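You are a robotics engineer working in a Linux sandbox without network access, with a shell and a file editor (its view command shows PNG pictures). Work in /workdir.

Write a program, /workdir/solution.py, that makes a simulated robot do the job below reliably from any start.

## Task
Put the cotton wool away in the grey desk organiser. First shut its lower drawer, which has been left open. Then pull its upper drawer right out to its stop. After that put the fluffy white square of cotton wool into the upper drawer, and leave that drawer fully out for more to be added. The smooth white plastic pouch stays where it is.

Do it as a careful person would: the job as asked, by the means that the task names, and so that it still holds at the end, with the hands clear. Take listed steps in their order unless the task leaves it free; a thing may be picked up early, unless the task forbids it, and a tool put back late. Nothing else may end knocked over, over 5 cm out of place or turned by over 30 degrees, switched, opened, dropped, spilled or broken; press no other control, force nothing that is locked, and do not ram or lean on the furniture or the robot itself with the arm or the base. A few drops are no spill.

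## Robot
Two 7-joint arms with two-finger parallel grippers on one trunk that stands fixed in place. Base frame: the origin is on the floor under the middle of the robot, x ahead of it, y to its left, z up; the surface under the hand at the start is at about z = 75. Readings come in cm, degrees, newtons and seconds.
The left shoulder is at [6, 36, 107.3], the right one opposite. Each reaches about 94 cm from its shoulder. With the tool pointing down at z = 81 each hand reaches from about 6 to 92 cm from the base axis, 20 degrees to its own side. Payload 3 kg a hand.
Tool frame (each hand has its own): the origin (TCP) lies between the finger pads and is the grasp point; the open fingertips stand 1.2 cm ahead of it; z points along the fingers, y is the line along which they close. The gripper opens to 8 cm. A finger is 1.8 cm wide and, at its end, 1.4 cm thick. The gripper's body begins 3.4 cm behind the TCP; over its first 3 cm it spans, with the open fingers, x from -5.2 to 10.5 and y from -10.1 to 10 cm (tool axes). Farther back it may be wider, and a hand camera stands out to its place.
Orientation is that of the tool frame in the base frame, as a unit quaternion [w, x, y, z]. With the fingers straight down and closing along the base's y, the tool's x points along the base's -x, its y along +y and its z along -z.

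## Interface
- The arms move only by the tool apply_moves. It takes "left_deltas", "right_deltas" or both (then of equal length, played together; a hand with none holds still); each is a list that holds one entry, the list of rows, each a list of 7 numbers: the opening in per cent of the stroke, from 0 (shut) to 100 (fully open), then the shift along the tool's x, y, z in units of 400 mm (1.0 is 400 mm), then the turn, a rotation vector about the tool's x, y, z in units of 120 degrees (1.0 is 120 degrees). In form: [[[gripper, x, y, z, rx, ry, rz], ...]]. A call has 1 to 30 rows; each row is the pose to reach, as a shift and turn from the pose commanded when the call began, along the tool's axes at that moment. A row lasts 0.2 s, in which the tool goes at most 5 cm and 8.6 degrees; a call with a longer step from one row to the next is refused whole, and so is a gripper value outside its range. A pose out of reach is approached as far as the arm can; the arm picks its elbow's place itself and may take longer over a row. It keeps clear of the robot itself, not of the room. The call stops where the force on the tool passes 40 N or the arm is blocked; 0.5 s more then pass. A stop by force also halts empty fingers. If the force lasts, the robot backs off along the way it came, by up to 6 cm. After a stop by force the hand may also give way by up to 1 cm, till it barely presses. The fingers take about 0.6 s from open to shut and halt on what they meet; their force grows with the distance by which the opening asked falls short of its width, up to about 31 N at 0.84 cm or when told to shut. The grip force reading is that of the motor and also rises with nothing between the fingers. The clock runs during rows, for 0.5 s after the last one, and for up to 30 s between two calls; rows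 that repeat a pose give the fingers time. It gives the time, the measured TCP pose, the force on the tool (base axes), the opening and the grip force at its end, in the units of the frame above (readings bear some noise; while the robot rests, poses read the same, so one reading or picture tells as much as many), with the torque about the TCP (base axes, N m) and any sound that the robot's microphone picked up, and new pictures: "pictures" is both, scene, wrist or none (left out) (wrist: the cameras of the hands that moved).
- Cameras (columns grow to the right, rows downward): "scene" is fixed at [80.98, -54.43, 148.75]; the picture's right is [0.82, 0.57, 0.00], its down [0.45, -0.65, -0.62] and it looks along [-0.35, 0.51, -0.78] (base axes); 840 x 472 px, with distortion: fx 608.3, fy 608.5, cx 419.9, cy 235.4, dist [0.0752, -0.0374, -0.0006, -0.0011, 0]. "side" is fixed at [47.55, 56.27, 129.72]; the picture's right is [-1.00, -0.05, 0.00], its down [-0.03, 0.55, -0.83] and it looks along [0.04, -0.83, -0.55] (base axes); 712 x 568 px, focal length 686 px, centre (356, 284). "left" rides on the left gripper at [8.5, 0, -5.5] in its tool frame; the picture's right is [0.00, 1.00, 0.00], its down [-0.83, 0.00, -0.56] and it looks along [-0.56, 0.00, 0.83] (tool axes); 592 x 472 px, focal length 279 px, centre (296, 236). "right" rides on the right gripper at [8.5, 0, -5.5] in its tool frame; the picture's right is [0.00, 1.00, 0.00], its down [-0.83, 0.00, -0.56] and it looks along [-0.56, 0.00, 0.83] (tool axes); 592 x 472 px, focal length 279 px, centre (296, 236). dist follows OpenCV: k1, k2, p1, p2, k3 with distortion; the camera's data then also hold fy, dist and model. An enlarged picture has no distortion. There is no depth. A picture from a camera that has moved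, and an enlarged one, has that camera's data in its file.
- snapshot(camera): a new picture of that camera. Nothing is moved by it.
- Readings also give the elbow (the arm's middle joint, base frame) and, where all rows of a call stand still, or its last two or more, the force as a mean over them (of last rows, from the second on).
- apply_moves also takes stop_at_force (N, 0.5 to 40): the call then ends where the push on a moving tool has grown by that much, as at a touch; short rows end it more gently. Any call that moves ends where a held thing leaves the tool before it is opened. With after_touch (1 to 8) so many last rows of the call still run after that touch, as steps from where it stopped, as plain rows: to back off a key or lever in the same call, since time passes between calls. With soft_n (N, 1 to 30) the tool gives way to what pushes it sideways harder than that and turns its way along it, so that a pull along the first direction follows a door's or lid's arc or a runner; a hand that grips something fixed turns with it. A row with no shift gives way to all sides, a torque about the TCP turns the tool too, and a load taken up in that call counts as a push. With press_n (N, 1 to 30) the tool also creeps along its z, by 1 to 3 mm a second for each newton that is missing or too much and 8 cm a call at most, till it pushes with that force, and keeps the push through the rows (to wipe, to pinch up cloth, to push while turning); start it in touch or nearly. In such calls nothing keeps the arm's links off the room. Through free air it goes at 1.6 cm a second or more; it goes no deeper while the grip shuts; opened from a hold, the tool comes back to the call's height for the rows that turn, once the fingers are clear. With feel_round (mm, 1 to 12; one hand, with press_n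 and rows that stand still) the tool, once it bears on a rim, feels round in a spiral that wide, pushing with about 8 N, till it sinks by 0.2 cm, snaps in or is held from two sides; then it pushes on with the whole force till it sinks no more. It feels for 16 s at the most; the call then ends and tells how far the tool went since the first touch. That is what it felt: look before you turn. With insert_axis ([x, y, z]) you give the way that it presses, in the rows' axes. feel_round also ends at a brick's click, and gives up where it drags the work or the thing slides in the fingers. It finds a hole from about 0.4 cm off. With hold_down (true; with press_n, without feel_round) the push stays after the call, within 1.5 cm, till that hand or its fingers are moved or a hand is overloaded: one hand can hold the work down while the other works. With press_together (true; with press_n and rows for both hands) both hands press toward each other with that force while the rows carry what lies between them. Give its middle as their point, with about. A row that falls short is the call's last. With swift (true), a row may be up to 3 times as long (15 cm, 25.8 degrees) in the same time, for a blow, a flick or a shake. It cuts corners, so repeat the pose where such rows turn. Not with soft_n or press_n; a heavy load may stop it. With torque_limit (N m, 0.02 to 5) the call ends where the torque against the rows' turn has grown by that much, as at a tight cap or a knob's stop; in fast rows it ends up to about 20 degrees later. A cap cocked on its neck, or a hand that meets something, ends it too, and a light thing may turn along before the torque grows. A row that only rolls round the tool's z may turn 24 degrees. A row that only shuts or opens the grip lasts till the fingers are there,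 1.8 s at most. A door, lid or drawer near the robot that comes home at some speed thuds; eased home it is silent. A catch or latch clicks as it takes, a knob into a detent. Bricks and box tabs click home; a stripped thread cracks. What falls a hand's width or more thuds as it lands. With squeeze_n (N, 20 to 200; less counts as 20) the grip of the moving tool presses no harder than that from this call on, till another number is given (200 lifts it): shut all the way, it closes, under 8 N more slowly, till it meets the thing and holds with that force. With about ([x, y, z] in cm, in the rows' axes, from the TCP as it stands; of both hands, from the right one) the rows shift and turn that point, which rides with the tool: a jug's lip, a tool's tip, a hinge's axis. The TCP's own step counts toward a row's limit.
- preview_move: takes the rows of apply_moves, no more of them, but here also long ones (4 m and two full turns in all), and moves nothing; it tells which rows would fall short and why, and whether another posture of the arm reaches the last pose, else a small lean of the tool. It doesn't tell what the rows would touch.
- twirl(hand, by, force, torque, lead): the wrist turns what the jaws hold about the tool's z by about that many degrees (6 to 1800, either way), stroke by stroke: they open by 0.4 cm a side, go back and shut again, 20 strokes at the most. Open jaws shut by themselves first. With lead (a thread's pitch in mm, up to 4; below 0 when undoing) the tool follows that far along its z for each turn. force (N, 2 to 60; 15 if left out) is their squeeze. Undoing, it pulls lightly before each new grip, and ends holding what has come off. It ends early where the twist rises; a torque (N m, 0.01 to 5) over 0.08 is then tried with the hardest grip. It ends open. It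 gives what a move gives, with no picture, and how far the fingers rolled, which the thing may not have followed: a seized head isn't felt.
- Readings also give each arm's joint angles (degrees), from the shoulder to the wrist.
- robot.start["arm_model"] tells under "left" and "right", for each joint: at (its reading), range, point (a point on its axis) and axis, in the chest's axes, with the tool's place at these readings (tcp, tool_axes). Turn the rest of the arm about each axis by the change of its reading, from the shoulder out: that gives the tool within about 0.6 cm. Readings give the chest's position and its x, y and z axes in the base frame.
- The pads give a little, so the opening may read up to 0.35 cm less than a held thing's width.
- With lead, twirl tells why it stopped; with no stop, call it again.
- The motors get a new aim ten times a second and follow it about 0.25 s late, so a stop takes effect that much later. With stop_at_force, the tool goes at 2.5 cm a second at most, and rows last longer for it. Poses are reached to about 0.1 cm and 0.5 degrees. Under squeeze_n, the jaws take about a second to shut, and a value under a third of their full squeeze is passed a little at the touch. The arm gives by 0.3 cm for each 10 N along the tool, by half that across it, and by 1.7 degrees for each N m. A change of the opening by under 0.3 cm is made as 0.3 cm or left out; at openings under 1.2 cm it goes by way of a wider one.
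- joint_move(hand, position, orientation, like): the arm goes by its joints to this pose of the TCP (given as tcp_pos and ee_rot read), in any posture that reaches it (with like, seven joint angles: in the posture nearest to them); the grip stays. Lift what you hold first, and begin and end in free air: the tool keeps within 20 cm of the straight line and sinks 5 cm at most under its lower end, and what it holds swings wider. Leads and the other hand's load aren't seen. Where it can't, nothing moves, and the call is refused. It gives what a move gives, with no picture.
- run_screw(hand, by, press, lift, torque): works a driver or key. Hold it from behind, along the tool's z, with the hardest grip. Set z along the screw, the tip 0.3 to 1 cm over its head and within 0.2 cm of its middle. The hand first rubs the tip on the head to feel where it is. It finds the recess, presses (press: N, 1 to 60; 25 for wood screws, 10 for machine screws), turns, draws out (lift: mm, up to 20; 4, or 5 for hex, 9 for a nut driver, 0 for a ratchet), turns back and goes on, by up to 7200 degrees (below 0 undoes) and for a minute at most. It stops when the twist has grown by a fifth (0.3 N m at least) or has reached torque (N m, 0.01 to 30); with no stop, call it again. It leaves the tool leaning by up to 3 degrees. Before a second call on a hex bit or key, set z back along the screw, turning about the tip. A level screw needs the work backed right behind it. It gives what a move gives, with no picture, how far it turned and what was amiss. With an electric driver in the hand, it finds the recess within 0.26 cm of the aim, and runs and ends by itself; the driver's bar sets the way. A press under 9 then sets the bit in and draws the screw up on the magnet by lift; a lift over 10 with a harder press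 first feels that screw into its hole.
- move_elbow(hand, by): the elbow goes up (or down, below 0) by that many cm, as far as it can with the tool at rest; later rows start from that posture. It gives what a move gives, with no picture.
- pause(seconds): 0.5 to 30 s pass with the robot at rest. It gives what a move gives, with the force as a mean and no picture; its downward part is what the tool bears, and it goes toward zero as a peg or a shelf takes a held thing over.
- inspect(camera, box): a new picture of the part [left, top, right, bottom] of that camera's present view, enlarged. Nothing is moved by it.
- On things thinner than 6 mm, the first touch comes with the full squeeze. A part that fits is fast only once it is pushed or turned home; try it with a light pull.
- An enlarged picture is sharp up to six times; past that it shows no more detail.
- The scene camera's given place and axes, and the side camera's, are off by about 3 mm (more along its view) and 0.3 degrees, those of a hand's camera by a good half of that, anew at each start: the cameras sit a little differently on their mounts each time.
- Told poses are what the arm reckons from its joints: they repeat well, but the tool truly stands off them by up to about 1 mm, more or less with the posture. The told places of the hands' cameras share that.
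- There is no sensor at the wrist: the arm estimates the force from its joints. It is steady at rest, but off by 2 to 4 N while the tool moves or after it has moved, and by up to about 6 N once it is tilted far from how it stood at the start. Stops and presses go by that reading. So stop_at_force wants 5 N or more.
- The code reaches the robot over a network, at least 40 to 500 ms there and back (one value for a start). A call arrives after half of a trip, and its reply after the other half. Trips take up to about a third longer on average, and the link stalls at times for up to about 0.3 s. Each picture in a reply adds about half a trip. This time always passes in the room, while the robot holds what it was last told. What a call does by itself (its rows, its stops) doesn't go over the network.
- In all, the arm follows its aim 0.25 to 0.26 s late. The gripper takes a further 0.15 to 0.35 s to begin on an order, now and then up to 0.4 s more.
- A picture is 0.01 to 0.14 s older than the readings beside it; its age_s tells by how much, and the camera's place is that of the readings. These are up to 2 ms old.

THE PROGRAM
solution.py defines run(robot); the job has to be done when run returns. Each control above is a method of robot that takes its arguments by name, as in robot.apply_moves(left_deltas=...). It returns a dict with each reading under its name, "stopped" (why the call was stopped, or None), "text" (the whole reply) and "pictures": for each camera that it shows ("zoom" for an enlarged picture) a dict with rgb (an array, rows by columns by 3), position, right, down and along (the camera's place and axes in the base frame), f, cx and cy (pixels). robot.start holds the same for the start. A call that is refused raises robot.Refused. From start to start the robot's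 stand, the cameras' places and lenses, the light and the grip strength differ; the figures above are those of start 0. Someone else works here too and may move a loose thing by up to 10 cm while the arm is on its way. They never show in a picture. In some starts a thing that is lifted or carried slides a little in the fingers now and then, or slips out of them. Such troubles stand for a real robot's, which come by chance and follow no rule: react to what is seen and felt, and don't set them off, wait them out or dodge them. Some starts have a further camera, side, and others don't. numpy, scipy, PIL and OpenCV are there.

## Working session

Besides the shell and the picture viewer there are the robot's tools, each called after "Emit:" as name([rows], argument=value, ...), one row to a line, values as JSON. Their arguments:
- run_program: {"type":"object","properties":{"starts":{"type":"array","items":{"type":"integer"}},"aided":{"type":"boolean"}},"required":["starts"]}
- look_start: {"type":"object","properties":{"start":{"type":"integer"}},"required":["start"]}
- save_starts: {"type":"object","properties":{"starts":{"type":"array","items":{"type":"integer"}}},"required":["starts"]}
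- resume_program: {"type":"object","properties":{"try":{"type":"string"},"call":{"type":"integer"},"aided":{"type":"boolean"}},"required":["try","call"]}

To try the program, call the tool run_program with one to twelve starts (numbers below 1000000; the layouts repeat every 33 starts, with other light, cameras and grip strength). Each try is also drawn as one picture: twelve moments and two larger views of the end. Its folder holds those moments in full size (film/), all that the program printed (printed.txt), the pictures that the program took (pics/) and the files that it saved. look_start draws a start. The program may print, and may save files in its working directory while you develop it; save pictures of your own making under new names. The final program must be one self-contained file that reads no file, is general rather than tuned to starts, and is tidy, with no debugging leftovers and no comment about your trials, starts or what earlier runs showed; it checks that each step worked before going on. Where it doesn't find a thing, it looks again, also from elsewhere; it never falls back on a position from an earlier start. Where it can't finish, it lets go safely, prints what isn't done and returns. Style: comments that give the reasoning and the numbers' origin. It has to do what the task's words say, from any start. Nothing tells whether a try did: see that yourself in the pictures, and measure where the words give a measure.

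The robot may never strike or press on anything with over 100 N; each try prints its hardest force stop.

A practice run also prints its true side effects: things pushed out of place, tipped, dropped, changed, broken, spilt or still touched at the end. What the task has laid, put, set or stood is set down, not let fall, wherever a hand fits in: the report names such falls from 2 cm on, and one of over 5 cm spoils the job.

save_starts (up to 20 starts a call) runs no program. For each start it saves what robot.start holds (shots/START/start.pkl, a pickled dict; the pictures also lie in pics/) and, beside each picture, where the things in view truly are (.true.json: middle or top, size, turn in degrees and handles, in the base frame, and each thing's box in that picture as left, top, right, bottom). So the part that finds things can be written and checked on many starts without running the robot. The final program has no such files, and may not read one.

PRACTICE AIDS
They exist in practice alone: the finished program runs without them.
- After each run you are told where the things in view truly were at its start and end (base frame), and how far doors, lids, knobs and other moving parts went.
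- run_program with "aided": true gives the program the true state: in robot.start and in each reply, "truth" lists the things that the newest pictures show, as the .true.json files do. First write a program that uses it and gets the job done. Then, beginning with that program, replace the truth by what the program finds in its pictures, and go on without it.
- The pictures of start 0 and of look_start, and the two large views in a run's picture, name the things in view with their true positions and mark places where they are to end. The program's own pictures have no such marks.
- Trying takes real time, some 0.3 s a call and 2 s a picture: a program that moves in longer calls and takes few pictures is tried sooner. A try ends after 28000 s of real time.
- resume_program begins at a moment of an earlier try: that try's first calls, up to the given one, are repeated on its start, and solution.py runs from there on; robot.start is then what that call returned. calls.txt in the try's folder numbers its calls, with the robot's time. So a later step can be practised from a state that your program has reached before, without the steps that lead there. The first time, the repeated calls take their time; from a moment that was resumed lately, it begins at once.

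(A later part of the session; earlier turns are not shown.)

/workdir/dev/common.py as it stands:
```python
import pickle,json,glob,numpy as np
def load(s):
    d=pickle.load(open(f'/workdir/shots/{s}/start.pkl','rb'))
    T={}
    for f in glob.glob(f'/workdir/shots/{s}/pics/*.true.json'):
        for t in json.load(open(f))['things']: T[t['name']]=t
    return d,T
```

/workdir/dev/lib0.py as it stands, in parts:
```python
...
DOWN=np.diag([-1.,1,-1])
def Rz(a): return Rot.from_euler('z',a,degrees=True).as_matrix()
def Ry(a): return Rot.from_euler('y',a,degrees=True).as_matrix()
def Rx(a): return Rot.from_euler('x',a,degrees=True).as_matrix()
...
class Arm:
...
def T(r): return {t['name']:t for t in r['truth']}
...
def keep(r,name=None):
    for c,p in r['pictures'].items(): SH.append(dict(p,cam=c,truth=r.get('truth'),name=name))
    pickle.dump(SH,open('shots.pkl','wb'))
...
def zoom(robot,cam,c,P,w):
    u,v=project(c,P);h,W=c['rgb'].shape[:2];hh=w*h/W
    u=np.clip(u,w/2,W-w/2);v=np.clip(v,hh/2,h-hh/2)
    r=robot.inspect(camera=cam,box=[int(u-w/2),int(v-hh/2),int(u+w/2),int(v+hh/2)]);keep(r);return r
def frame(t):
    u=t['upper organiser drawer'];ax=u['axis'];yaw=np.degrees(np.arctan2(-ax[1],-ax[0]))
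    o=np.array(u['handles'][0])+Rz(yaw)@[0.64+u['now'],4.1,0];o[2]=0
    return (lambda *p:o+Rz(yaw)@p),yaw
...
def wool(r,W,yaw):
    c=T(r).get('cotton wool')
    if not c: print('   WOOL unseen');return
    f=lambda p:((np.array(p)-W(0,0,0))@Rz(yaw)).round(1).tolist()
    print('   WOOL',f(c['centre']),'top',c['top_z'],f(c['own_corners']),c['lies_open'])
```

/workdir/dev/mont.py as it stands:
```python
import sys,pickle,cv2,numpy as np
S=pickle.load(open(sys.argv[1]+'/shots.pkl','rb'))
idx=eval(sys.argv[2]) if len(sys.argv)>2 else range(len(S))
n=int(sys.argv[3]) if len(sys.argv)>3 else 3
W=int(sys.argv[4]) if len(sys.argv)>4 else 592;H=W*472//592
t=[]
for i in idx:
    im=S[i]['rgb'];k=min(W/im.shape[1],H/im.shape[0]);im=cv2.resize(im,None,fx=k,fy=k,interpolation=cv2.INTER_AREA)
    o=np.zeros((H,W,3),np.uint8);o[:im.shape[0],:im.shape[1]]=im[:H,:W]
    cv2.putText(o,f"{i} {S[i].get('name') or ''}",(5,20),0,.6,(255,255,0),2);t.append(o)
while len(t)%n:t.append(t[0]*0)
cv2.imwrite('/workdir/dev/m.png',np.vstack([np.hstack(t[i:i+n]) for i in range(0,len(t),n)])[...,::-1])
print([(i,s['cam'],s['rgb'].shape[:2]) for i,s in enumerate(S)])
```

Emit:
resume_program(try="008_start0", call=42, aided=true)

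```text
start 0: the program ran to its end; ended at 85 s after 13 calls; force stops 0; side effects: none; picture: runs/010_start0/film.png
truly, at the start (base frame, cm): lower organiser drawer middle [67.3, -17.6, 76.7], slid to 9.0 (shut 0.0, open 13.0); upper organiser drawer middle [73.3, -17.3, 81.7], slid to 3.0 (shut 0.0, open 13.0); cotton wool middle [45.7, -1.8, 75.5], its own corners [[39.3, 4.3, 75.2], [40.0, -8.7, 75.3], [52.3, -8.1, 75.2], [51.5, 5.1, 75.2]], 100% lying open; upper organiser drawer inside top [73.4, -17.3, 80.6], turned -87.0 degrees; clear tape middle [62.5, 12.6, 75.9]; white plastic pouch middle [62.2, 19.2, 75.6]; desk organiser middle [77.1, -25.2, 80.5], turned -87.0 degrees
truly, at the end (base frame, cm): lower organiser drawer middle [75.7, -17.7, 76.7], slid to 0.6 (shut 0.0, open 13.0); upper organiser drawer middle [63.3, -19.0, 81.7], slid to 13.0 (shut 0.0, open 13.0); cotton wool middle [62.2, -19.1, 82.6], its own corners [[55.9, -16.3, 81.7], [56.2, -19.3, 80.9], [68.3, -17.3, 80.9], [67.7, -14.7, 82.0]], 49% lying open; upper organiser drawer inside top [63.4, -19.0, 80.6], turned -84.0 degrees; desk organiser middle [77.4, -25.7, 80.5], turned -84.0 degrees; clear tape middle [62.5, 12.6, 75.9]; white plastic pouch middle [62.2, 19.2, 75.6]
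truly, parts that move: lower organiser drawer slides from 0 (shut) to 130 (open) mm: 90 at the start, 6 to 90 on the way, 6 at the end; upper organiser drawer slides from 0 (shut) to 130 (open) mm: 30 at the start, 30 to 130 on the way, 130 at the end
 91.08] F [ 0.5 -0.8  0. ] gap 0.6 24.8 stop None [] [ 12.  23.   5. 110.   0.  56.  14.]
   WOOL [-6.9, -0.1, 88.1] top 91.9 [[-13.1, 2.3, 86.3], [-12.9, -3.0, 86.4], [-1.4, -2.8, 84.7], [-1.4, 2.8, 84.8]] 0.33
 right t 72.1 want [ 62.88 -17.83  90.6 ] at [ 62.9  -17.82  90.53] F [-0.6  0.1 -0.3] gap 0.6 25.3 stop None [] [ 12.  25.   5. 108.  -0.  57.  14.]
   WOOL [-6.0, -0.1, 87.5] top 91.4 [[-12.0, 2.4, 85.9], [-12.0, -3.0, 85.9], [-0.6, -3.0, 84.1], [-0.8, 3.1, 84.3]] 0.33
 right t 73.5 want [ 62.28 -17.86  88.  ] at [ 62.3  -17.9   88.03] F [-0.3  0.2  0. ] gap 0.6 25.1 stop None [] [ 13.  22.   4. 119.  -2.  39.  16.]
   WOOL [-6.2, -0.0, 85.1] top 88.5 [[-11.9, 2.6, 82.7], [-11.9, -3.1, 82.6], [-0.5, -3.9, 82.9], [-0.5, 3.8, 83.1]] 0.4
 right t 75.0 want [ 61.99 -14.67  87.5 ] at [ 61.91 -14.61  87.53] F [ 0.5 -1.9 -0.5] gap 0.6 24.7 stop None [] [ 16.  24.   5. 117.  -3.  39.  19.]
   WOOL [-6.3, 2.6, 84.6] top 88.0 [[-12.3, 3.2, 81.9], [-12.0, -0.1, 82.2], [-0.7, -0.3, 82.2], [-0.1, 3.9, 82.0]] 0.26
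 right t 76.5 want [ 62.03 -15.37  86.2 ] at [ 62.12 -15.4   86.17] F [-1.3  0.  -0.1] gap 0.6 25.0 stop None [] [  0.  26.  18. 120.  21.  33.  -5.]
   WOOL [-6.2, 2.3, 83.8] top 87.0 [[-12.3, 3.2, 81.4], [-11.9, -0.4, 81.4], [-0.4, -0.2, 81.3], [-0.1, 3.9, 81.7]] 0.29
 right t 78.1 want [ 62.33 -18.66  84.  ] at [ 62.24 -18.63  83.93] F [ 1.  -1.1  1. ] gap 0.6 24.1 stop None [] [ -5.  28.  19. 120.  25.  32. -13.]
   WOOL [-6.2, 0.6, 82.6] top 85.6 [[-12.3, 4.0, 81.6], [-12.3, 0.5, 80.9], [-0.0, 1.0, 81.1], [-0.2, 4.0, 81.8]] 0.44
 right t 79.8 want [ 62.32 -18.46  85.  ] at [ 62.37 -18.49  85.08] F [ 0.5 -1.  -1.7] gap 4.16 0.2 stop None [] [  2.  26.  14. 120.  16.  33.  -3.]
   WOOL [-6.2, -0.0, 82.8] top 85.7 [[-12.3, 3.2, 81.6], [-12.3, -0.1, 80.8], [-0.0, 0.9, 81.0], [-0.3, 3.7, 81.9]] 0.47
 right t 81.7 want [ 62.32 -18.46  88.  ] at [ 62.33 -18.51  87.95] F [ 0.7 -0.5 -0.9] gap 8.01 0.1 stop None [] [ 13.  22.   4. 119.  -2.  38.  15.]
   WOOL [-6.4, -1.2, 82.6] top 85.7 [[-12.5, 1.9, 81.7], [-12.4, -1.1, 80.9], [-0.2, 0.2, 80.9], [-0.6, 2.8, 82.0]] 0.49
 right t 84.5 want [ 64.48 -17.73  97.  ] at [ 64.49 -17.66  97.04] F [ 0.9 -0.7 -1.9] gap 8.01 0.0 stop None [] [ 13.  17.   4. 111.  -2.  52.  15.]
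   WOOL [-6.4, -1.2, 82.6] top 85.7 [[-12.5, 1.9, 81.7], [-12.4, -1.1, 80.9], [-0.2, 0.2, 80.9], [-0.6, 2.8, 82.0]] 0.49
   WOOL [-6.4, -1.2, 82.6] top 85.7 [[-12.5, 1.9, 81.7], [-12.4, -1.1, 80.9], [-0.2, 0.2, 80.9], [-0.6, 2.8, 82.0]] 0.49
```

```bash
cd /workdir; python3 dev/mont.py $(ls -d runs/* | tail -1) "[5,6,7,8,9,10]" 3 480
```

```text
[(0, 'right', (472, 592)), (1, 'right', (472, 592)), (2, 'right', (472, 592)), (3, 'right', (472, 592)), (4, 'right', (472, 592)), (5, 'right', (472, 592)), (6, 'right', (472, 592)), (7, 'right', (472, 592)), (8, 'right', (472, 592)), (9, 'zoom', (475, 840)), (10, 'zoom', (568, 712))]
```

View /workdir/dev/m.png

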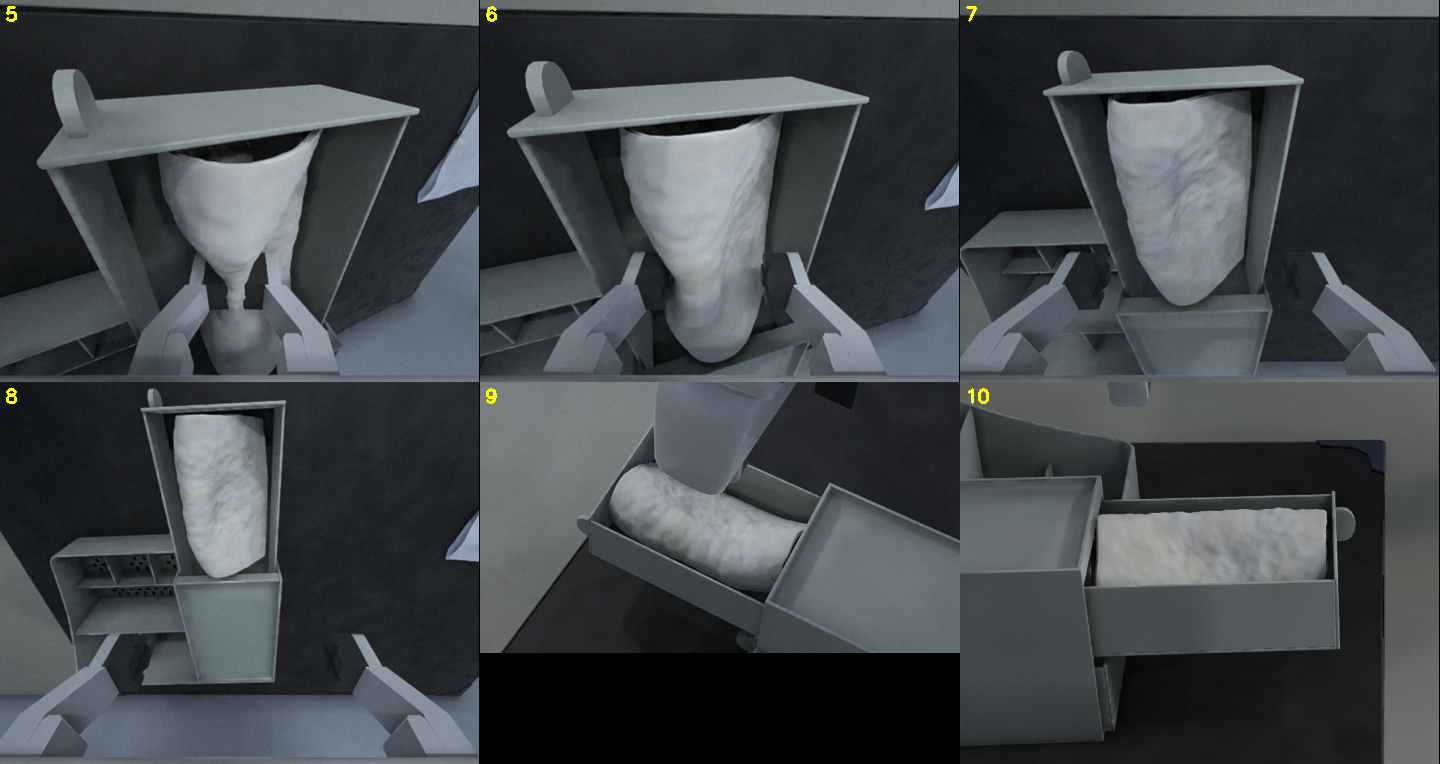

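```bash
cd /workdir; cat > dev/e6.py <<'E'
def run(robot):
    A=Arm(robot,'right')
    r=robot.snapshot(camera='scene');cams=r['pictures'];t=T(r)
    W,yaw=frame(t)
    def go(u,v,z,pitch=0,roll=0,**k):
        r=A.go(W(u,v,z),Rz(yaw)@Rx(roll)@Ry(pitch)@DOWN,step=1.5,pictures='wrist',**k);keep(r);wool(r,W,yaw)
    go(-6,0,96,grip=0)
    go(-2.2,-1,89,grip=0)
    go(-2.2,-1,83.3)
    go(-2.2,-1,89)
    go(-10.8,-1,89)
    go(-10.8,-1,83.)
    go(-9.8,-1,83.)
    go(-9.8,-1,89)
    go(-4,0,97,0,0)
    zoom(robot,'scene',cams['scene'],W(-6,0,83),260)
    c=robot.snapshot(camera='side')['pictures']['side']
    wool(zoom(robot,'side',c,W(-6,0,83),200),W,yaw)
E
cat dev/lib0.py dev/e6.py > solution.py
```

```text
(no output)
```

Emit:
resume_program(try="010_start0", call=55, aided=true)

```text
start 0: the program ran to its end; ended at 102 s after 13 calls; force stops 0; side effects: none; picture: runs/011_start0/film.png
truly, at the start (base frame, cm): lower organiser drawer middle [67.3, -17.6, 76.7], slid to 9.0 (shut 0.0, open 13.0); upper organiser drawer middle [73.3, -17.3, 81.7], slid to 3.0 (shut 0.0, open 13.0); cotton wool middle [45.7, -1.8, 75.5], its own corners [[39.3, 4.3, 75.2], [40.0, -8.7, 75.3], [52.3, -8.1, 75.2], [51.5, 5.1, 75.2]], 100% lying open; upper organiser drawer inside top [73.4, -17.3, 80.6], turned -87.0 degrees; clear tape middle [62.5, 12.6, 75.9]; white plastic pouch middle [62.2, 19.2, 75.6]; desk organiser middle [77.1, -25.2, 80.5], turned -87.0 degrees
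truly, at the end (base frame, cm): lower organiser drawer middle [75.7, -17.7, 76.7], slid to 0.6 (shut 0.0, open 13.0); upper organiser drawer middle [63.3, -19.0, 81.7], slid to 13.0 (shut 0.0, open 13.0); cotton wool middle [63.6, -19.3, 81.9], its own corners [[57.3, -16.3, 80.8], [57.2, -19.0, 81.0], [69.4, -17.3, 80.9], [69.3, -15.0, 80.9]], 57% lying open; upper organiser drawer inside top [63.4, -19.0, 80.6], turned -84.0 degrees; desk organiser middle [77.4, -25.7, 80.5], turned -84.0 degrees; clear tape middle [62.5, 12.6, 75.9]; white plastic pouch middle [62.2, 19.2, 75.6]
truly, parts that move: lower organiser drawer slides from 0 (shut) to 130 (open) mm: 90 at the start, 6 to 90 on the way, 6 at the end; upper organiser drawer slides from 0 (shut) to 130 (open) mm: 30 at the start, 30 to 130 on the way, 130 at the end
19.15  96.  ] at [ 62.31 -19.18  95.98] F [1.  0.1 0.3] gap 0.0 24.1 stop None [] [ 12.  14.   4. 117.  -1.  49.  12.]
   WOOL [-6.1, 0.1, 82.6] top 85.7 [[-12.1, 3.5, 81.7], [-12.1, 0.5, 80.9], [0.2, 1.2, 80.9], [-0.2, 3.9, 82.0]] 0.49
 right t 89.2 want [ 66.17 -19.77  89.  ] at [ 66.21 -19.73  89.05] F [ 0.4 -0.8 -0.3] gap 0.0 24.1 stop None [] [ 12.  26.   4. 111.  -2.  43.  11.]
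   WOOL [-6.1, 0.1, 82.6] top 85.7 [[-12.1, 3.5, 81.7], [-12.1, 0.5, 80.9], [0.2, 1.2, 80.9], [-0.2, 3.9, 82.0]] 0.49
 right t 90.7 want [ 66.17 -19.77  83.3 ] at [ 66.13 -19.78  83.34] F [-0.1  0.1  0.6] gap 0.0 24.4 stop None [] [ 12.  32.   3. 111.  -3.  37.  11.]
   WOOL [-5.7, -0.4, 81.8] top 84.5 [[-12.0, 2.6, 81.1], [-12.1, 0.5, 81.1], [0.3, 1.1, 80.9], [0.0, 3.9, 80.9]] 0.58
 right t 92.3 want [ 66.17 -19.77  89.  ] at [ 66.21 -19.7   88.94] F [-0.7 -1.5 -1. ] gap 0.0 24.0 stop None [] [ 12.  26.   4. 111.  -3.  43.  11.]
   WOOL [-5.8, -0.4, 82.0] top 84.1 [[-12.0, 2.7, 81.0], [-12.1, 0.5, 81.0], [0.2, 1.1, 80.9], [0.1, 3.8, 80.8]] 0.57
 right t 94.2 want [ 57.61 -20.63  89.  ] at [ 57.6  -20.6   89.01] F [ 2.4 -1.4 -1.1] gap 0.0 24.4 stop None [] [ 12.  14.   4. 130.  -2.  36.  13.]
   WOOL [-5.8, -0.4, 82.0] top 84.1 [[-12.0, 2.7, 81.0], [-12.1, 0.5, 81.0], [0.2, 1.1, 80.9], [0.1, 3.8, 80.8]] 0.57
 right t 96.0 want [ 57.61 -20.63  83.  ] at [ 57.56 -20.65  83.07] F [ 1.1 -0.3  2. ] gap 0.0 24.5 stop None [] [ 12.  22.   4. 130.  -3.  29.  13.]
   WOOL [-5.8, -0.4, 81.6] top 83.3 [[-11.8, 3.5, 80.9], [-12.1, 0.7, 80.8], [0.3, 1.1, 80.9], [0.3, 3.3, 80.9]] 0.57
 right t 97.0 want [ 58.61 -20.53  83.  ] at [ 58.58 -20.49  82.96] F [-1.3  0.3  2.3] gap 0.0 24.0 stop None [] [ 13.  23.   4. 127.  -3.  30.  13.]
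   WOOL [-4.9, -0.4, 81.6] top 83.2 [[-10.8, 3.4, 80.9], [-11.0, 0.7, 80.8], [1.2, 1.0, 80.9], [1.2, 3.3, 80.9]] 0.56
 right t 98.7 want [ 58.61 -20.53  89.  ] at [ 58.63 -20.6   88.96] F [-1.  -0.4 -1. ] gap 0.0 24.6 stop None [] [ 12.  16.   4. 128.  -2.  37.  11.]
   WOOL [-4.7, -0.3, 81.9] top 83.5 [[-10.7, 3.3, 80.8], [-11.0, 0.7, 81.0], [1.3, 1.1, 80.9], [1.4, 3.4, 80.9]] 0.57
 right t 100.9 want [ 64.28 -18.95  97.  ] at [ 64.23 -18.91  96.94] F [-0.2 -0.9 -1.2] gap 0.0 24.5 stop None [] [ 12.  16.   4. 113.  -2.  51.  12.]
   WOOL [-4.7, -0.3, 81.9] top 83.5 [[-10.7, 3.3, 80.8], [-11.0, 0.7, 81.0], [1.3, 1.1, 80.9], [1.4, 3.4, 80.9]] 0.57
   WOOL [-4.7, -0.3, 81.9] top 83.5 [[-10.7, 3.3, 80.8], [-11.0, 0.7, 81.0], [1.3, 1.1, 80.9], [1.4, 3.4, 80.9]] 0.57
```

```bash
cd /workdir; python3 dev/mont.py $(ls -d runs/* | tail -1) "[2,3,6,8,9,10]" 3 480
```

```text
[(0, 'right', (472, 592)), (1, 'right', (472, 592)), (2, 'right', (472, 592)), (3, 'right', (472, 592)), (4, 'right', (472, 592)), (5, 'right', (472, 592)), (6, 'right', (472, 592)), (7, 'right', (472, 592)), (8, 'right', (472, 592)), (9, 'zoom', (475, 840)), (10, 'zoom', (568, 712))]
```

View /workdir/dev/m.png

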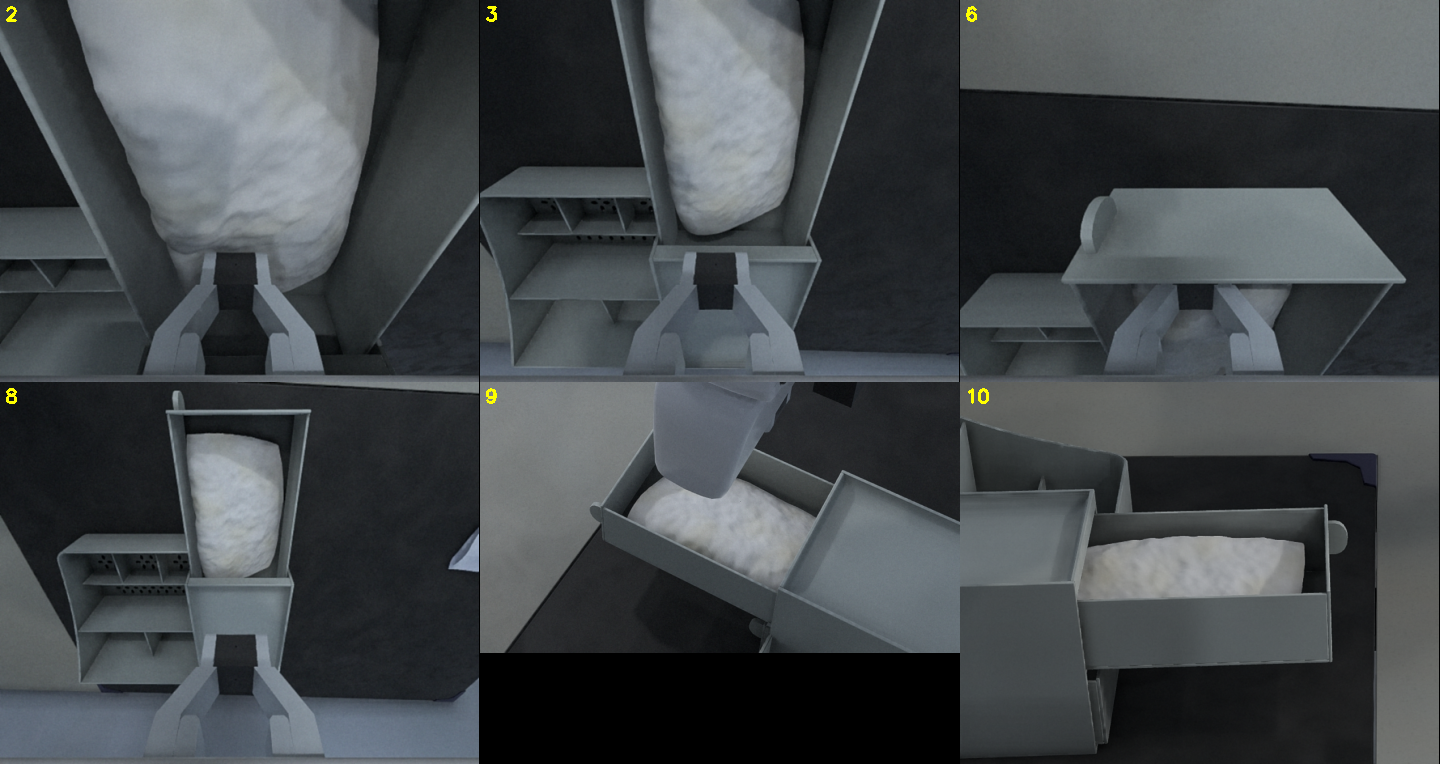

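```bash
cd /workdir/dev; cat > p1_head.py <<'E'
"""Shut the organiser's lower drawer, pull the upper one right out and put the cotton wool in it.

The organiser is loose and slides more easily than its drawers do, so the right hand presses it
down while the left hand works the drawers.  The wool is wider than the drawer: the right hand
pinches it up into a fold, lays the fold in and pats it down below the rim.  Everything is found
with the hand cameras, the only ones whose view the program can choose.

Lengths are in cm, angles in degrees, forces in N.  Places on the organiser are (u, v, h): u runs
inward from its front face, v to the left from the drawers' middle line, h up from the table.
"""
from typing import NamedTuple

import cv2
import numpy as np
from scipy import ndimage
from scipy.spatial.transform import Rotation

TABLE_Z = 75.0

# The organiser, measured in close pictures from several sides.
DEPTH, HEIGHT, HALF_TOWER = 16.7, 11.0, 5.0   # the tower that holds the drawers
TOP_FLOOR = 10.5                              # the shallow dish on top of the tower
TRAY_END, TRAY_FRONT = -21.3, 4.7             # the open tray beside it: its far v, its front's h
HALF_DRAWER, TRAVEL = 4.6, 13.0
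LOWER_H, UPPER_H = (0.35, 4.8), (5.35, 9.8)   # bottom and top of each drawer
DRAWER_FLOOR = 5.6                            # inside the upper drawer

WOOL_SIZE = (13.1, 14.3)                      # across its middle; the pouch is over 15 by 16
WOOL_THICK = 0.6

TIP = 1.2                                     # the fingertips stand this far ahead of the TCP
FREE_ROWS = 300                               # a hand's own fingers show below this picture row


class Unfinished(Exception):
    """A step that could not be done."""


# ---------------------------------------------------------------------------------- geometry

def turn(axis, degrees):
    return Rotation.from_euler(axis, degrees, degrees=True).as_matrix()


def attitude(yaw=0.0, lean=0.0, spin=0.0):
    """Tool axes: fingers down, spun about their length, leant ahead, the whole turned by yaw."""
    return turn('z', yaw) @ turn('y', -lean) @ np.diag([-1.0, 1.0, -1.0]) @ turn('z', spin)


def unit(vectors):
    return vectors / (np.linalg.norm(vectors, axis=-1, keepdims=True) + 1e-12)


class View:
    """A hand camera's picture together with the camera's place."""

    def __init__(self, picture):
        self.eye = np.asarray(picture['position'], float)
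        self.axes = np.array([picture['right'], picture['down'], picture['along']], float)
        self.f, self.centre = picture['f'], np.array([picture['cx'], picture['cy']])
        self.rgb = np.asarray(picture['rgb'], np.float32)
        self.grey = cv2.GaussianBlur(self.rgb.mean(axis=2), (0, 0), 0.8) + 1.0
        # 0 on the black mat and 1 on whatever is much lighter, in any light: the mat fills the
        # darkest quarter of a view of the organiser.
        mat = np.percentile(self.grey[:FREE_ROWS], 12)
        self.light = np.clip(np.log(self.grey / (1.15 * mat)) / np.log(2.0), 0.0, 1.0)

    def pixels(self, points):
        d = (points - self.eye) @ self.axes.T
        return self.centre - 0.5 + self.f * d[..., :2] / np.maximum(d[..., 2:], 1e-3)

    def shows(self, pixels):
        return ((pixels > 3) & (pixels < [self.grey.shape[1] - 4, FREE_ROWS])).all(axis=-1)

    @staticmethod
    def sample(image, pixels):
        return ndimage.map_coordinates(image, [pixels[..., 1], pixels[..., 0]], order=1,
                                       mode='nearest')


E
cat > p2_org.py <<'E'
# ------------------------------------------------------------------------ seeing the organiser

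class Organiser(NamedTuple):
    """Where the organiser stands, and how far each of its drawers is out."""
    x: float
    y: float
    yaw: float
    lower: float
    upper: float

    def place(self, points):
        return np.asarray(points, float) @ turn('z', self.yaw).T + [self.x, self.y, TABLE_Z]

    def at(self, u, v, h):
        return self.place([u, v, h])

    def local(self, points):
        return (np.asarray(points, float) - [self.x, self.y, TABLE_Z]) @ turn('z', self.yaw)

    def boxes(self):
        """Lower drawer, upper drawer, tower, tray, and the space that the tray's back rises into."""
        return np.array([
            [[-self.lower, -HALF_DRAWER, LOWER_H[0]], [1, HALF_DRAWER, LOWER_H[1]]],
            [[-self.upper, -HALF_DRAWER, UPPER_H[0]], [1, HALF_DRAWER, UPPER_H[1]]],
            [[0, -HALF_TOWER, 0], [DEPTH, HALF_TOWER, HEIGHT]],
            [[0, TRAY_END, 0], [DEPTH, 0, TRAY_FRONT]],
            [[3, TRAY_END, TRAY_FRONT], [DEPTH, 0, HEIGHT]]])

    def covers(self, view, points):
        """For points given as (u, v, h): does the line of sight through each meet the organiser?"""
        eye = self.local(view.eye)
        steps = (self.boxes()[:, :, None] - eye) / (points - eye + 1e-9)
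        return (steps.min(axis=1).max(axis=2) < steps.max(axis=1).min(axis=2)).any(axis=0)

    def outline(self, view):
        """Points of the outline in this view, the box of each and its outward way in the picture."""
        points, ways, owners = [], [], []
        for owner, box in enumerate(self.boxes()[:4]):
            for a in range(3):
                run = np.arange(box[0, a] + 0.3, box[1, a] - 0.2, 0.4)
                for i, j in np.ndindex(2, 2):
                    edge = np.c_[run, np.tile([box[i, (a + 1) % 3], box[j, (a + 2) % 3]],
                                              (len(run), 1))]
                    points.append(np.roll(edge, a, axis=1))
                    ways += [a] * len(run)
                    owners += [owner] * len(run)
        points = np.vstack(points)
        aside = 0.1 * unit(np.cross(np.eye(3)[ways], points - self.local(view.eye)))
        side = self.covers(view, points - aside).astype(int) - self.covers(view, points + aside)
        pixels = view.pixels(self.place(points))
        outward = unit(view.pixels(self.place(points + side[:, None] * aside)) - pixels)
        keep = (side != 0) & view.shows(pixels)
        return points[keep], np.array(owners)[keep], outward[keep]


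def outline_offsets(view, pixels, outward, reach):
    """How many pixels farther out the step from light to mat lies, and whether there is one."""
    offsets = np.arange(-reach - 2, reach + 2.01, 0.5)
    line = pixels[:, None] + offsets[:, None] * outward[:, None]
    light, grey = view.sample(view.light, line), view.sample(view.grey, line)
    drop = light[:, :-8] - light[:, 8:]
    offsets = offsets[4:-4]
    rough = (drop * (1 - 0.4 * np.abs(offsets) / reach)).argmax(axis=1)
    # The clipped picture says which edge it is; the plain one says more exactly where it lies.
    near = np.abs(offsets - offsets[rough, None]) <= 2
    slope = np.maximum(grey[:, 3:-5] - grey[:, 5:-3], 0) ** 3 * near + 1e-9
    return slope @ offsets / slope.sum(axis=1), drop[np.arange(len(rough)), rough] > 0.2


def refine(view, organiser, reaches):
    """Draw the outline onto the picture's edges; also gives the share of it that lies on them."""
    for reach in reaches:
        points, owners, outward = organiser.outline(view)
        if len(points) < 40:
            return organiser, 0.0
        world = organiser.place(points)
        pixels = view.pixels(world)
        offsets, found = outline_offsets(view, pixels, outward, reach)
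        out = -turn('z', organiser.yaw)[:, 0]
        motions = [np.array([1.0, 0, 0]), np.array([0, 1.0, 0]),
                   np.cross([0, 0, np.radians(1)], world - organiser.at(0, 0, 0)),
                   np.outer(owners == 0, out), np.outer(owners == 1, out)]
        slopes = np.stack([((view.pixels(world + 0.01 * m) - pixels) * outward).sum(axis=1) / 0.01
                           for m in motions], axis=1)
        step = np.zeros(5)
        for _ in range(4):
            weights = found / (1 + ((offsets - slopes @ step) / (0.25 * reach)) ** 2)
            # The damping leaves alone what this view says nothing about.
            step = np.linalg.solve(slopes.T * weights @ slopes + 20 * np.eye(5),
                                   slopes.T @ (weights * offsets))
        state = np.array(organiser) + step
        state[3:] = np.clip(state[3:], -0.1, TRAVEL + 0.5)
        organiser = Organiser(*state.tolist())
    return organiser, float(np.mean(found & (np.abs(offsets - slopes @ step) < 2)))


def with_drawers(view, organiser):
    """The same body with the drawer openings that best explain the light patch before the tower."""
    grid = np.mgrid[-16:1:0.5, -9:9:0.5, 5:6].reshape(3, -1).T
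    pixels = view.pixels(organiser.place(grid))
    votes = (np.minimum(view.sample(view.light, pixels), 0.6) - 0.3) * view.shows(pixels)
    openings = np.arange(0.0, TRAVEL + 0.1)
    return max((organiser._replace(lower=a, upper=b) for a in openings for b in openings),
               key=lambda trial: votes[trial.covers(view, grid)].sum())


def rough_places(view):
    """The likeliest few places of the body on the table: light within, mat all round."""
    within = [(u, v, HEIGHT) for u in (1, 5, 9, 13) for v in (-3.5, 0, 4)]
    within += [(0, v, h) for v in range(-20, -5, 2) for h in (2, 4)]
    around = [(u, v, 0) for u in (-1.5, -3) for v in range(-21, -7, 2)]
    around += [(u, v, h) for u in (0, 4, 8) for v in (TRAY_END - 2, HALF_TOWER + 2)
               for h in (0, HEIGHT if v > 0 else TRAY_FRONT + 1)]
    spots = np.mgrid[40:95:1.0, -50:20:1.0, 0:1].reshape(3, -1).T
    ranked = []
    for yaw in range(-32, 33, 4):
        score = 0.0
        for points, sign in ((within, 1), (around, -1)):
            pixels = view.pixels(spots[:, None] + Organiser(0, 0, yaw, 0, 0).place(points))
            score += sign * ((view.sample(view.light, pixels) - 0.5) * view.shows(pixels)).mean(1)
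        ranked.append((score.max(), Organiser(*spots[score.argmax(), :2], yaw, 0.0, 0.0)))
    return [organiser for _, organiser in sorted(ranked, reverse=True)[:4]]


def see_organiser(view, expected=None):
    """The organiser as this view shows it, or None.  It is sought afresh if not as expected."""
    reaches = (12, 12, 8, 6, 4, 3, 3)
    fits = [refine(view, expected, reaches)] if expected else []
    if not fits or fits[0][1] < 0.7:
        fits += [refine(view, with_drawers(view, body), reaches) for body in rough_places(view)]
    organiser, share = max(fits, key=lambda fit: fit[1])
    return organiser if share > 0.55 else None


E
cat > t1.py <<'E'
import time
exec(open('p1_head.py').read()+open('p2_org.py').read())
from common import load
import os
def truth_org(T):
    u=T['upper organiser drawer'];l=T['lower organiser drawer']
    c=np.array(T['cotton wool']['centre']) if 'cotton wool' in T else None
    ax=u['axis'];yaw=np.degrees(np.arctan2(-ax[1],-ax[0]))
    o=(np.array(u['centre'])+turn('z',yaw)@[u['now']-8.0,0,0]+np.array(l['centre'])+turn('z',yaw)@[l['now']-8.0,0,0])/2
    return Organiser(o[0],o[1],yaw,l['now'],u['now'])
def draw(v,o):
    im=np.clip(v.rgb*1.3,0,255).astype(np.uint8).copy()
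    if o:
        for p in v.pixels(o.place(o.outline(v)[0])): cv2.circle(im,(int(round(p[0])),int(round(p[1]))),1,(255,0,0),-1)
    return im
if __name__=='__main__':
  E=[];ims=[]
  for s in sorted(map(int,os.listdir('../shots'))):
    d,T=load(s);v=View(d['pictures']['right']);t=truth_org(T);t0=time.time()
    o=see_organiser(v)
    n=len(t.outline(v)[0])
    if o: e=np.array(o)-t;E.append(e)
    print(s,n,o and (e.round(2).tolist(),round(refine(v,o,(3,))[1],2)),round(time.time()-t0,1))
  print(np.median(E,0),np.std(E,0))
E
python3 t1.py
```

```text
0 110 None 0.5
1 203 ([-0.25, -0.09, 0.12, -0.06, -0.04], 0.95) 0.5
2 161 ([0.04, 0.1, 0.55, -0.09, -0.07], 0.99) 0.5
3 62 None 0.4
4 144 ([0.11, 0.11, -0.0, 0.02, 0.06], 0.97) 0.5
5 40 None 0.5
6 132 ([-0.9, 0.29, 1.69, -0.51, -3.0], 0.95) 0.4
7 128 ([0.24, -0.02, 0.12, 0.03, -3.0], 0.92) 0.4
8 238 ([0.57, 0.05, -1.02, 0.46, 0.56], 0.86) 0.4
9 166 ([-0.16, 0.24, 0.01, -0.06, -0.09], 0.97) 0.5
10 171 ([-0.35, 0.13, 0.42, -0.04, -0.04], 0.96) 0.5
11 95 None 0.5
12 0 None 0.4
13 166 ([0.05, 0.0, 0.47, -0.1, -0.07], 0.95) 0.4
14 173 ([0.01, 0.21, 0.37, -0.04, -0.07], 0.94) 0.4
15 139 ([-0.1, 0.1, 0.8, -0.16, -0.16], 0.96) 0.4
16 173 ([0.06, -0.05, 0.07, -0.1, -0.06], 0.91) 0.4
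17 135 ([-0.05, 0.04, 0.0, -0.08, -0.07], 0.97) 0.5
18 120 None 0.5
19 161 ([0.13, 0.21, 0.02, 0.05, 0.06], 0.96) 0.5
20 214 ([0.64, 0.17, -1.28, 0.44, 0.6], 0.94) 0.5
21 162 ([-0.15, 0.23, -0.21, -0.08, -0.09], 0.92) 0.5
22 198 ([0.12, -0.2, -0.27, -0.06, -0.03], 0.96) 0.5
23 144 ([-0.04, 0.2, 0.37, -0.01, 0.01], 0.96) 0.5
24 116 None 0.5
25 55 None 0.5
26 191 ([-0.23, 0.11, -0.1, 0.07, 0.15], 0.96) 0.5
27 140 ([-0.22, 0.08, -0.69, 0.12, 0.24], 0.94) 0.5
28 150 ([-0.01, 0.19, 0.31, -0.12, -0.11], 0.97) 0.5
29 159 ([-0.04, 0.17, 0.08, -0.05, -0.02], 0.96) 0.5
30 165 ([-0.15, -0.12, -0.38, -0.02, 5.36], 0.93) 0.5
31 152 ([0.21, 0.11, -0.08, 0.06, 0.1], 0.94) 0.4
32 171 ([-0.3, 0.22, 0.68, -0.04, -0.08], 0.94) 0.5
33 141 ([0.08, -0.14, -0.45, -0.09, -0.05], 0.98) 0.5
34 133 ([-0.33, 0.19, 0.63, -0.06, -0.05], 0.96) 0.5
35 140 ([0.12, 0.12, -0.04, -0.02, 0.03], 0.96) 0.5
36 40 None 0.4
37 150 ([0.34, 0.06, -0.86, 0.24, 0.33], 0.97) 0.4
38 155 ([-0.08, 0.21, 0.17, -0.02, 0.0], 0.99) 0.5
44 149 ([-0.23, -0.36, 0.48, -0.16, -0.11], 0.91) 0.4
45 11 None 0.5
66 113 None 0.4
77 93 None 0.5
1001 41 None 0.5
2002 118 None 0.4
3003 115 None 0.5
4004 53 None 0.4
5005 154 ([-0.3, 0.0, 0.29, -0.07, -0.05], 0.96) 0.4
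6006 126 ([0.34, 0.11, -0.93, 0.21, 0.29], 0.94) 0.5
70007 172 ([-0.12, 0.03, 0.43, -0.18, -0.21], 0.97) 0.5
80008 171 ([-0.11, 0.07, 0.5, -0.08, -0.08], 0.97) 0.4
123456 67 None 0.4
900009 167 ([0.04, 0.11, 0.15, -0.08, -0.07], 0.97) 0.4
[-0.03588571  0.10999     0.10125386 -0.05193205 -0.05038398] [0.27271283 0.13601498 0.56150284 0.16336082 1.15296864]
```

```bash
cd /workdir/dev; cat > t2.py <<'E'
from t1 import *
ims=[]
for s in (8,20,6,37):
    d,T=load(s);v=View(d['pictures']['right']);o=see_organiser(v)
    c=v.pixels(o.at(0,-8,3)).astype(int);sl=np.s_[c[1]-95:c[1]+85,c[0]-140:c[0]+160]
    ims.append(np.hstack([cv2.resize(a[sl],(600,360),interpolation=cv2.INTER_NEAREST) for a in (draw(v,o),np.repeat((v.light*255).astype(np.uint8)[...,None],3,2))]))
cv2.imwrite('m.png',np.vstack(ims[:3])[...,::-1])
E
python3 t2.py
```

```text
(no output)
```

View /workdir/dev/m.png

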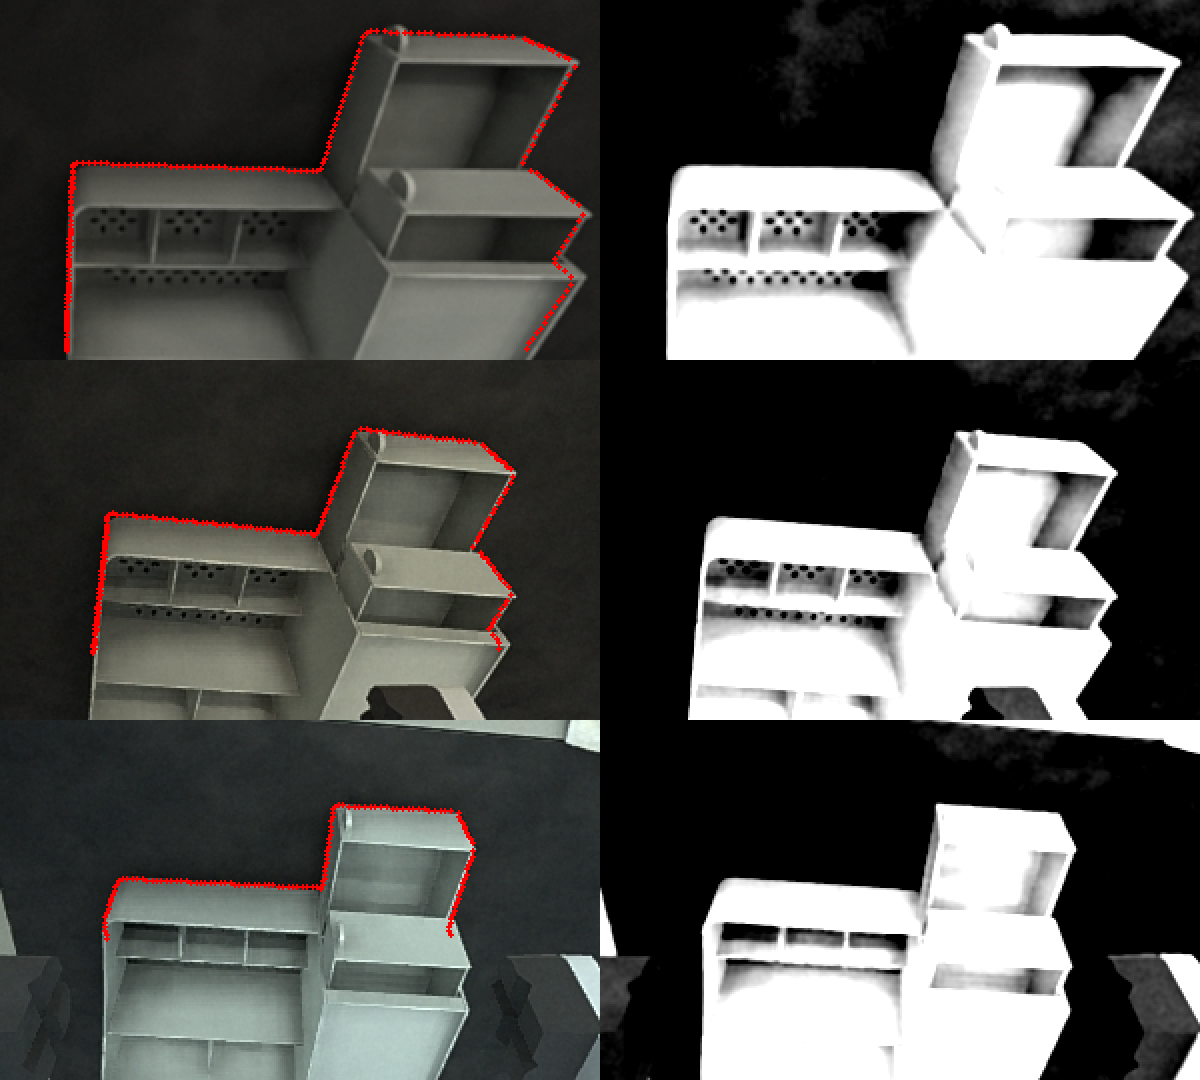

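```bash
cd /workdir/dev; cat > t3.py <<'E'
from t1 import *
S=sorted(map(int,os.listdir('../shots')))
def feat(rgb):
    g=np.log(cv2.GaussianBlur(rgb.astype(np.float32).mean(2),(0,0),1.0)+3)
    m=np.hypot(cv2.Sobel(g,cv2.CV_32F,1,0),cv2.Sobel(g,cv2.CV_32F,0,1));return np.minimum(m,.5)
P=[(s,c,load(s)[0]['pictures'][c]['rgb']) for s in S for c in ('right','left')]
F=[feat(p[2]) for p in P]
ref=F[2];boxes=[(300,400,90,200),(300,400,392,502)]
for it in range(2):
    D=[];acc=0;accg=0
    for f,p in zip(F,P):
        d=[]
        for a,b,c,e in boxes:
            r=cv2.matchTemplate(f[a-25:b+25,c-25:e+25],ref[a:b,c:e],cv2.TM_CCOEFF_NORMED);y,x=np.unravel_index(r.argmax(),r.shape)
            sub=lambda l,m,n:(l-n)/(2*(l-2*m+n))
            d+=[x-25+sub(*r[y,x-1:x+2]),y-25+sub(*r[y-1:y+2,x])]
        D.append(d)
    D=np.array(D);D-=D.mean(0)
    for f,p,d in zip(F,P,D):
        A=cv2.estimateAffinePartial2D(np.float32([[145+d[0],350+d[1]],[447+d[2],350+d[3]]]),np.float32([[145,350],[447,350]]))[0]
        acc=acc+cv2.warpAffine(f,A,(592,472));accg=accg+cv2.warpAffine(p[2].astype(np.float32),A,(592,472))
    ref=acc/len(F)
X=np.c_[(D[:,0]+D[:,2])/2/279*9.3,(D[:,1]+D[:,3])/2/279*9.3,(D[:,2]-D[:,0])/302*9.3,np.degrees((D[:,3]-D[:,1])/302)]
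print(X.std(0),np.abs(X).max(0))
for s in (8,20,6,37,1,10):print(s,X[2*S.index(s)].round(2))
im=np.vstack([np.clip(accg/len(F)*1.6,0,255)[295:,:300],np.repeat((ref*500)[295:,:300,None],3,2)]).astype(np.uint8)
cv2.imwrite('m.png',cv2.resize(im,None,fx=4,fy=4,interpolation=cv2.INTER_CUBIC)[...,::-1]);np.save('ref.npy',ref)
E
python3 t3.py
```

```text
[0.11064565 0.13069498 0.19631792 0.1199808 ] [0.35563455 0.34543967 0.76806446 0.34947696]
8 [-0.07  0.2   0.18  0.22]
20 [0.11 0.15 0.21 0.19]
6 [ 0.04 -0.17 -0.06  0.01]
37 [-0.18  0.19  0.2   0.23]
1 [-0.01 -0.23 -0.09 -0.19]
10 [ 0.05 -0.13  0.13 -0.01]
```

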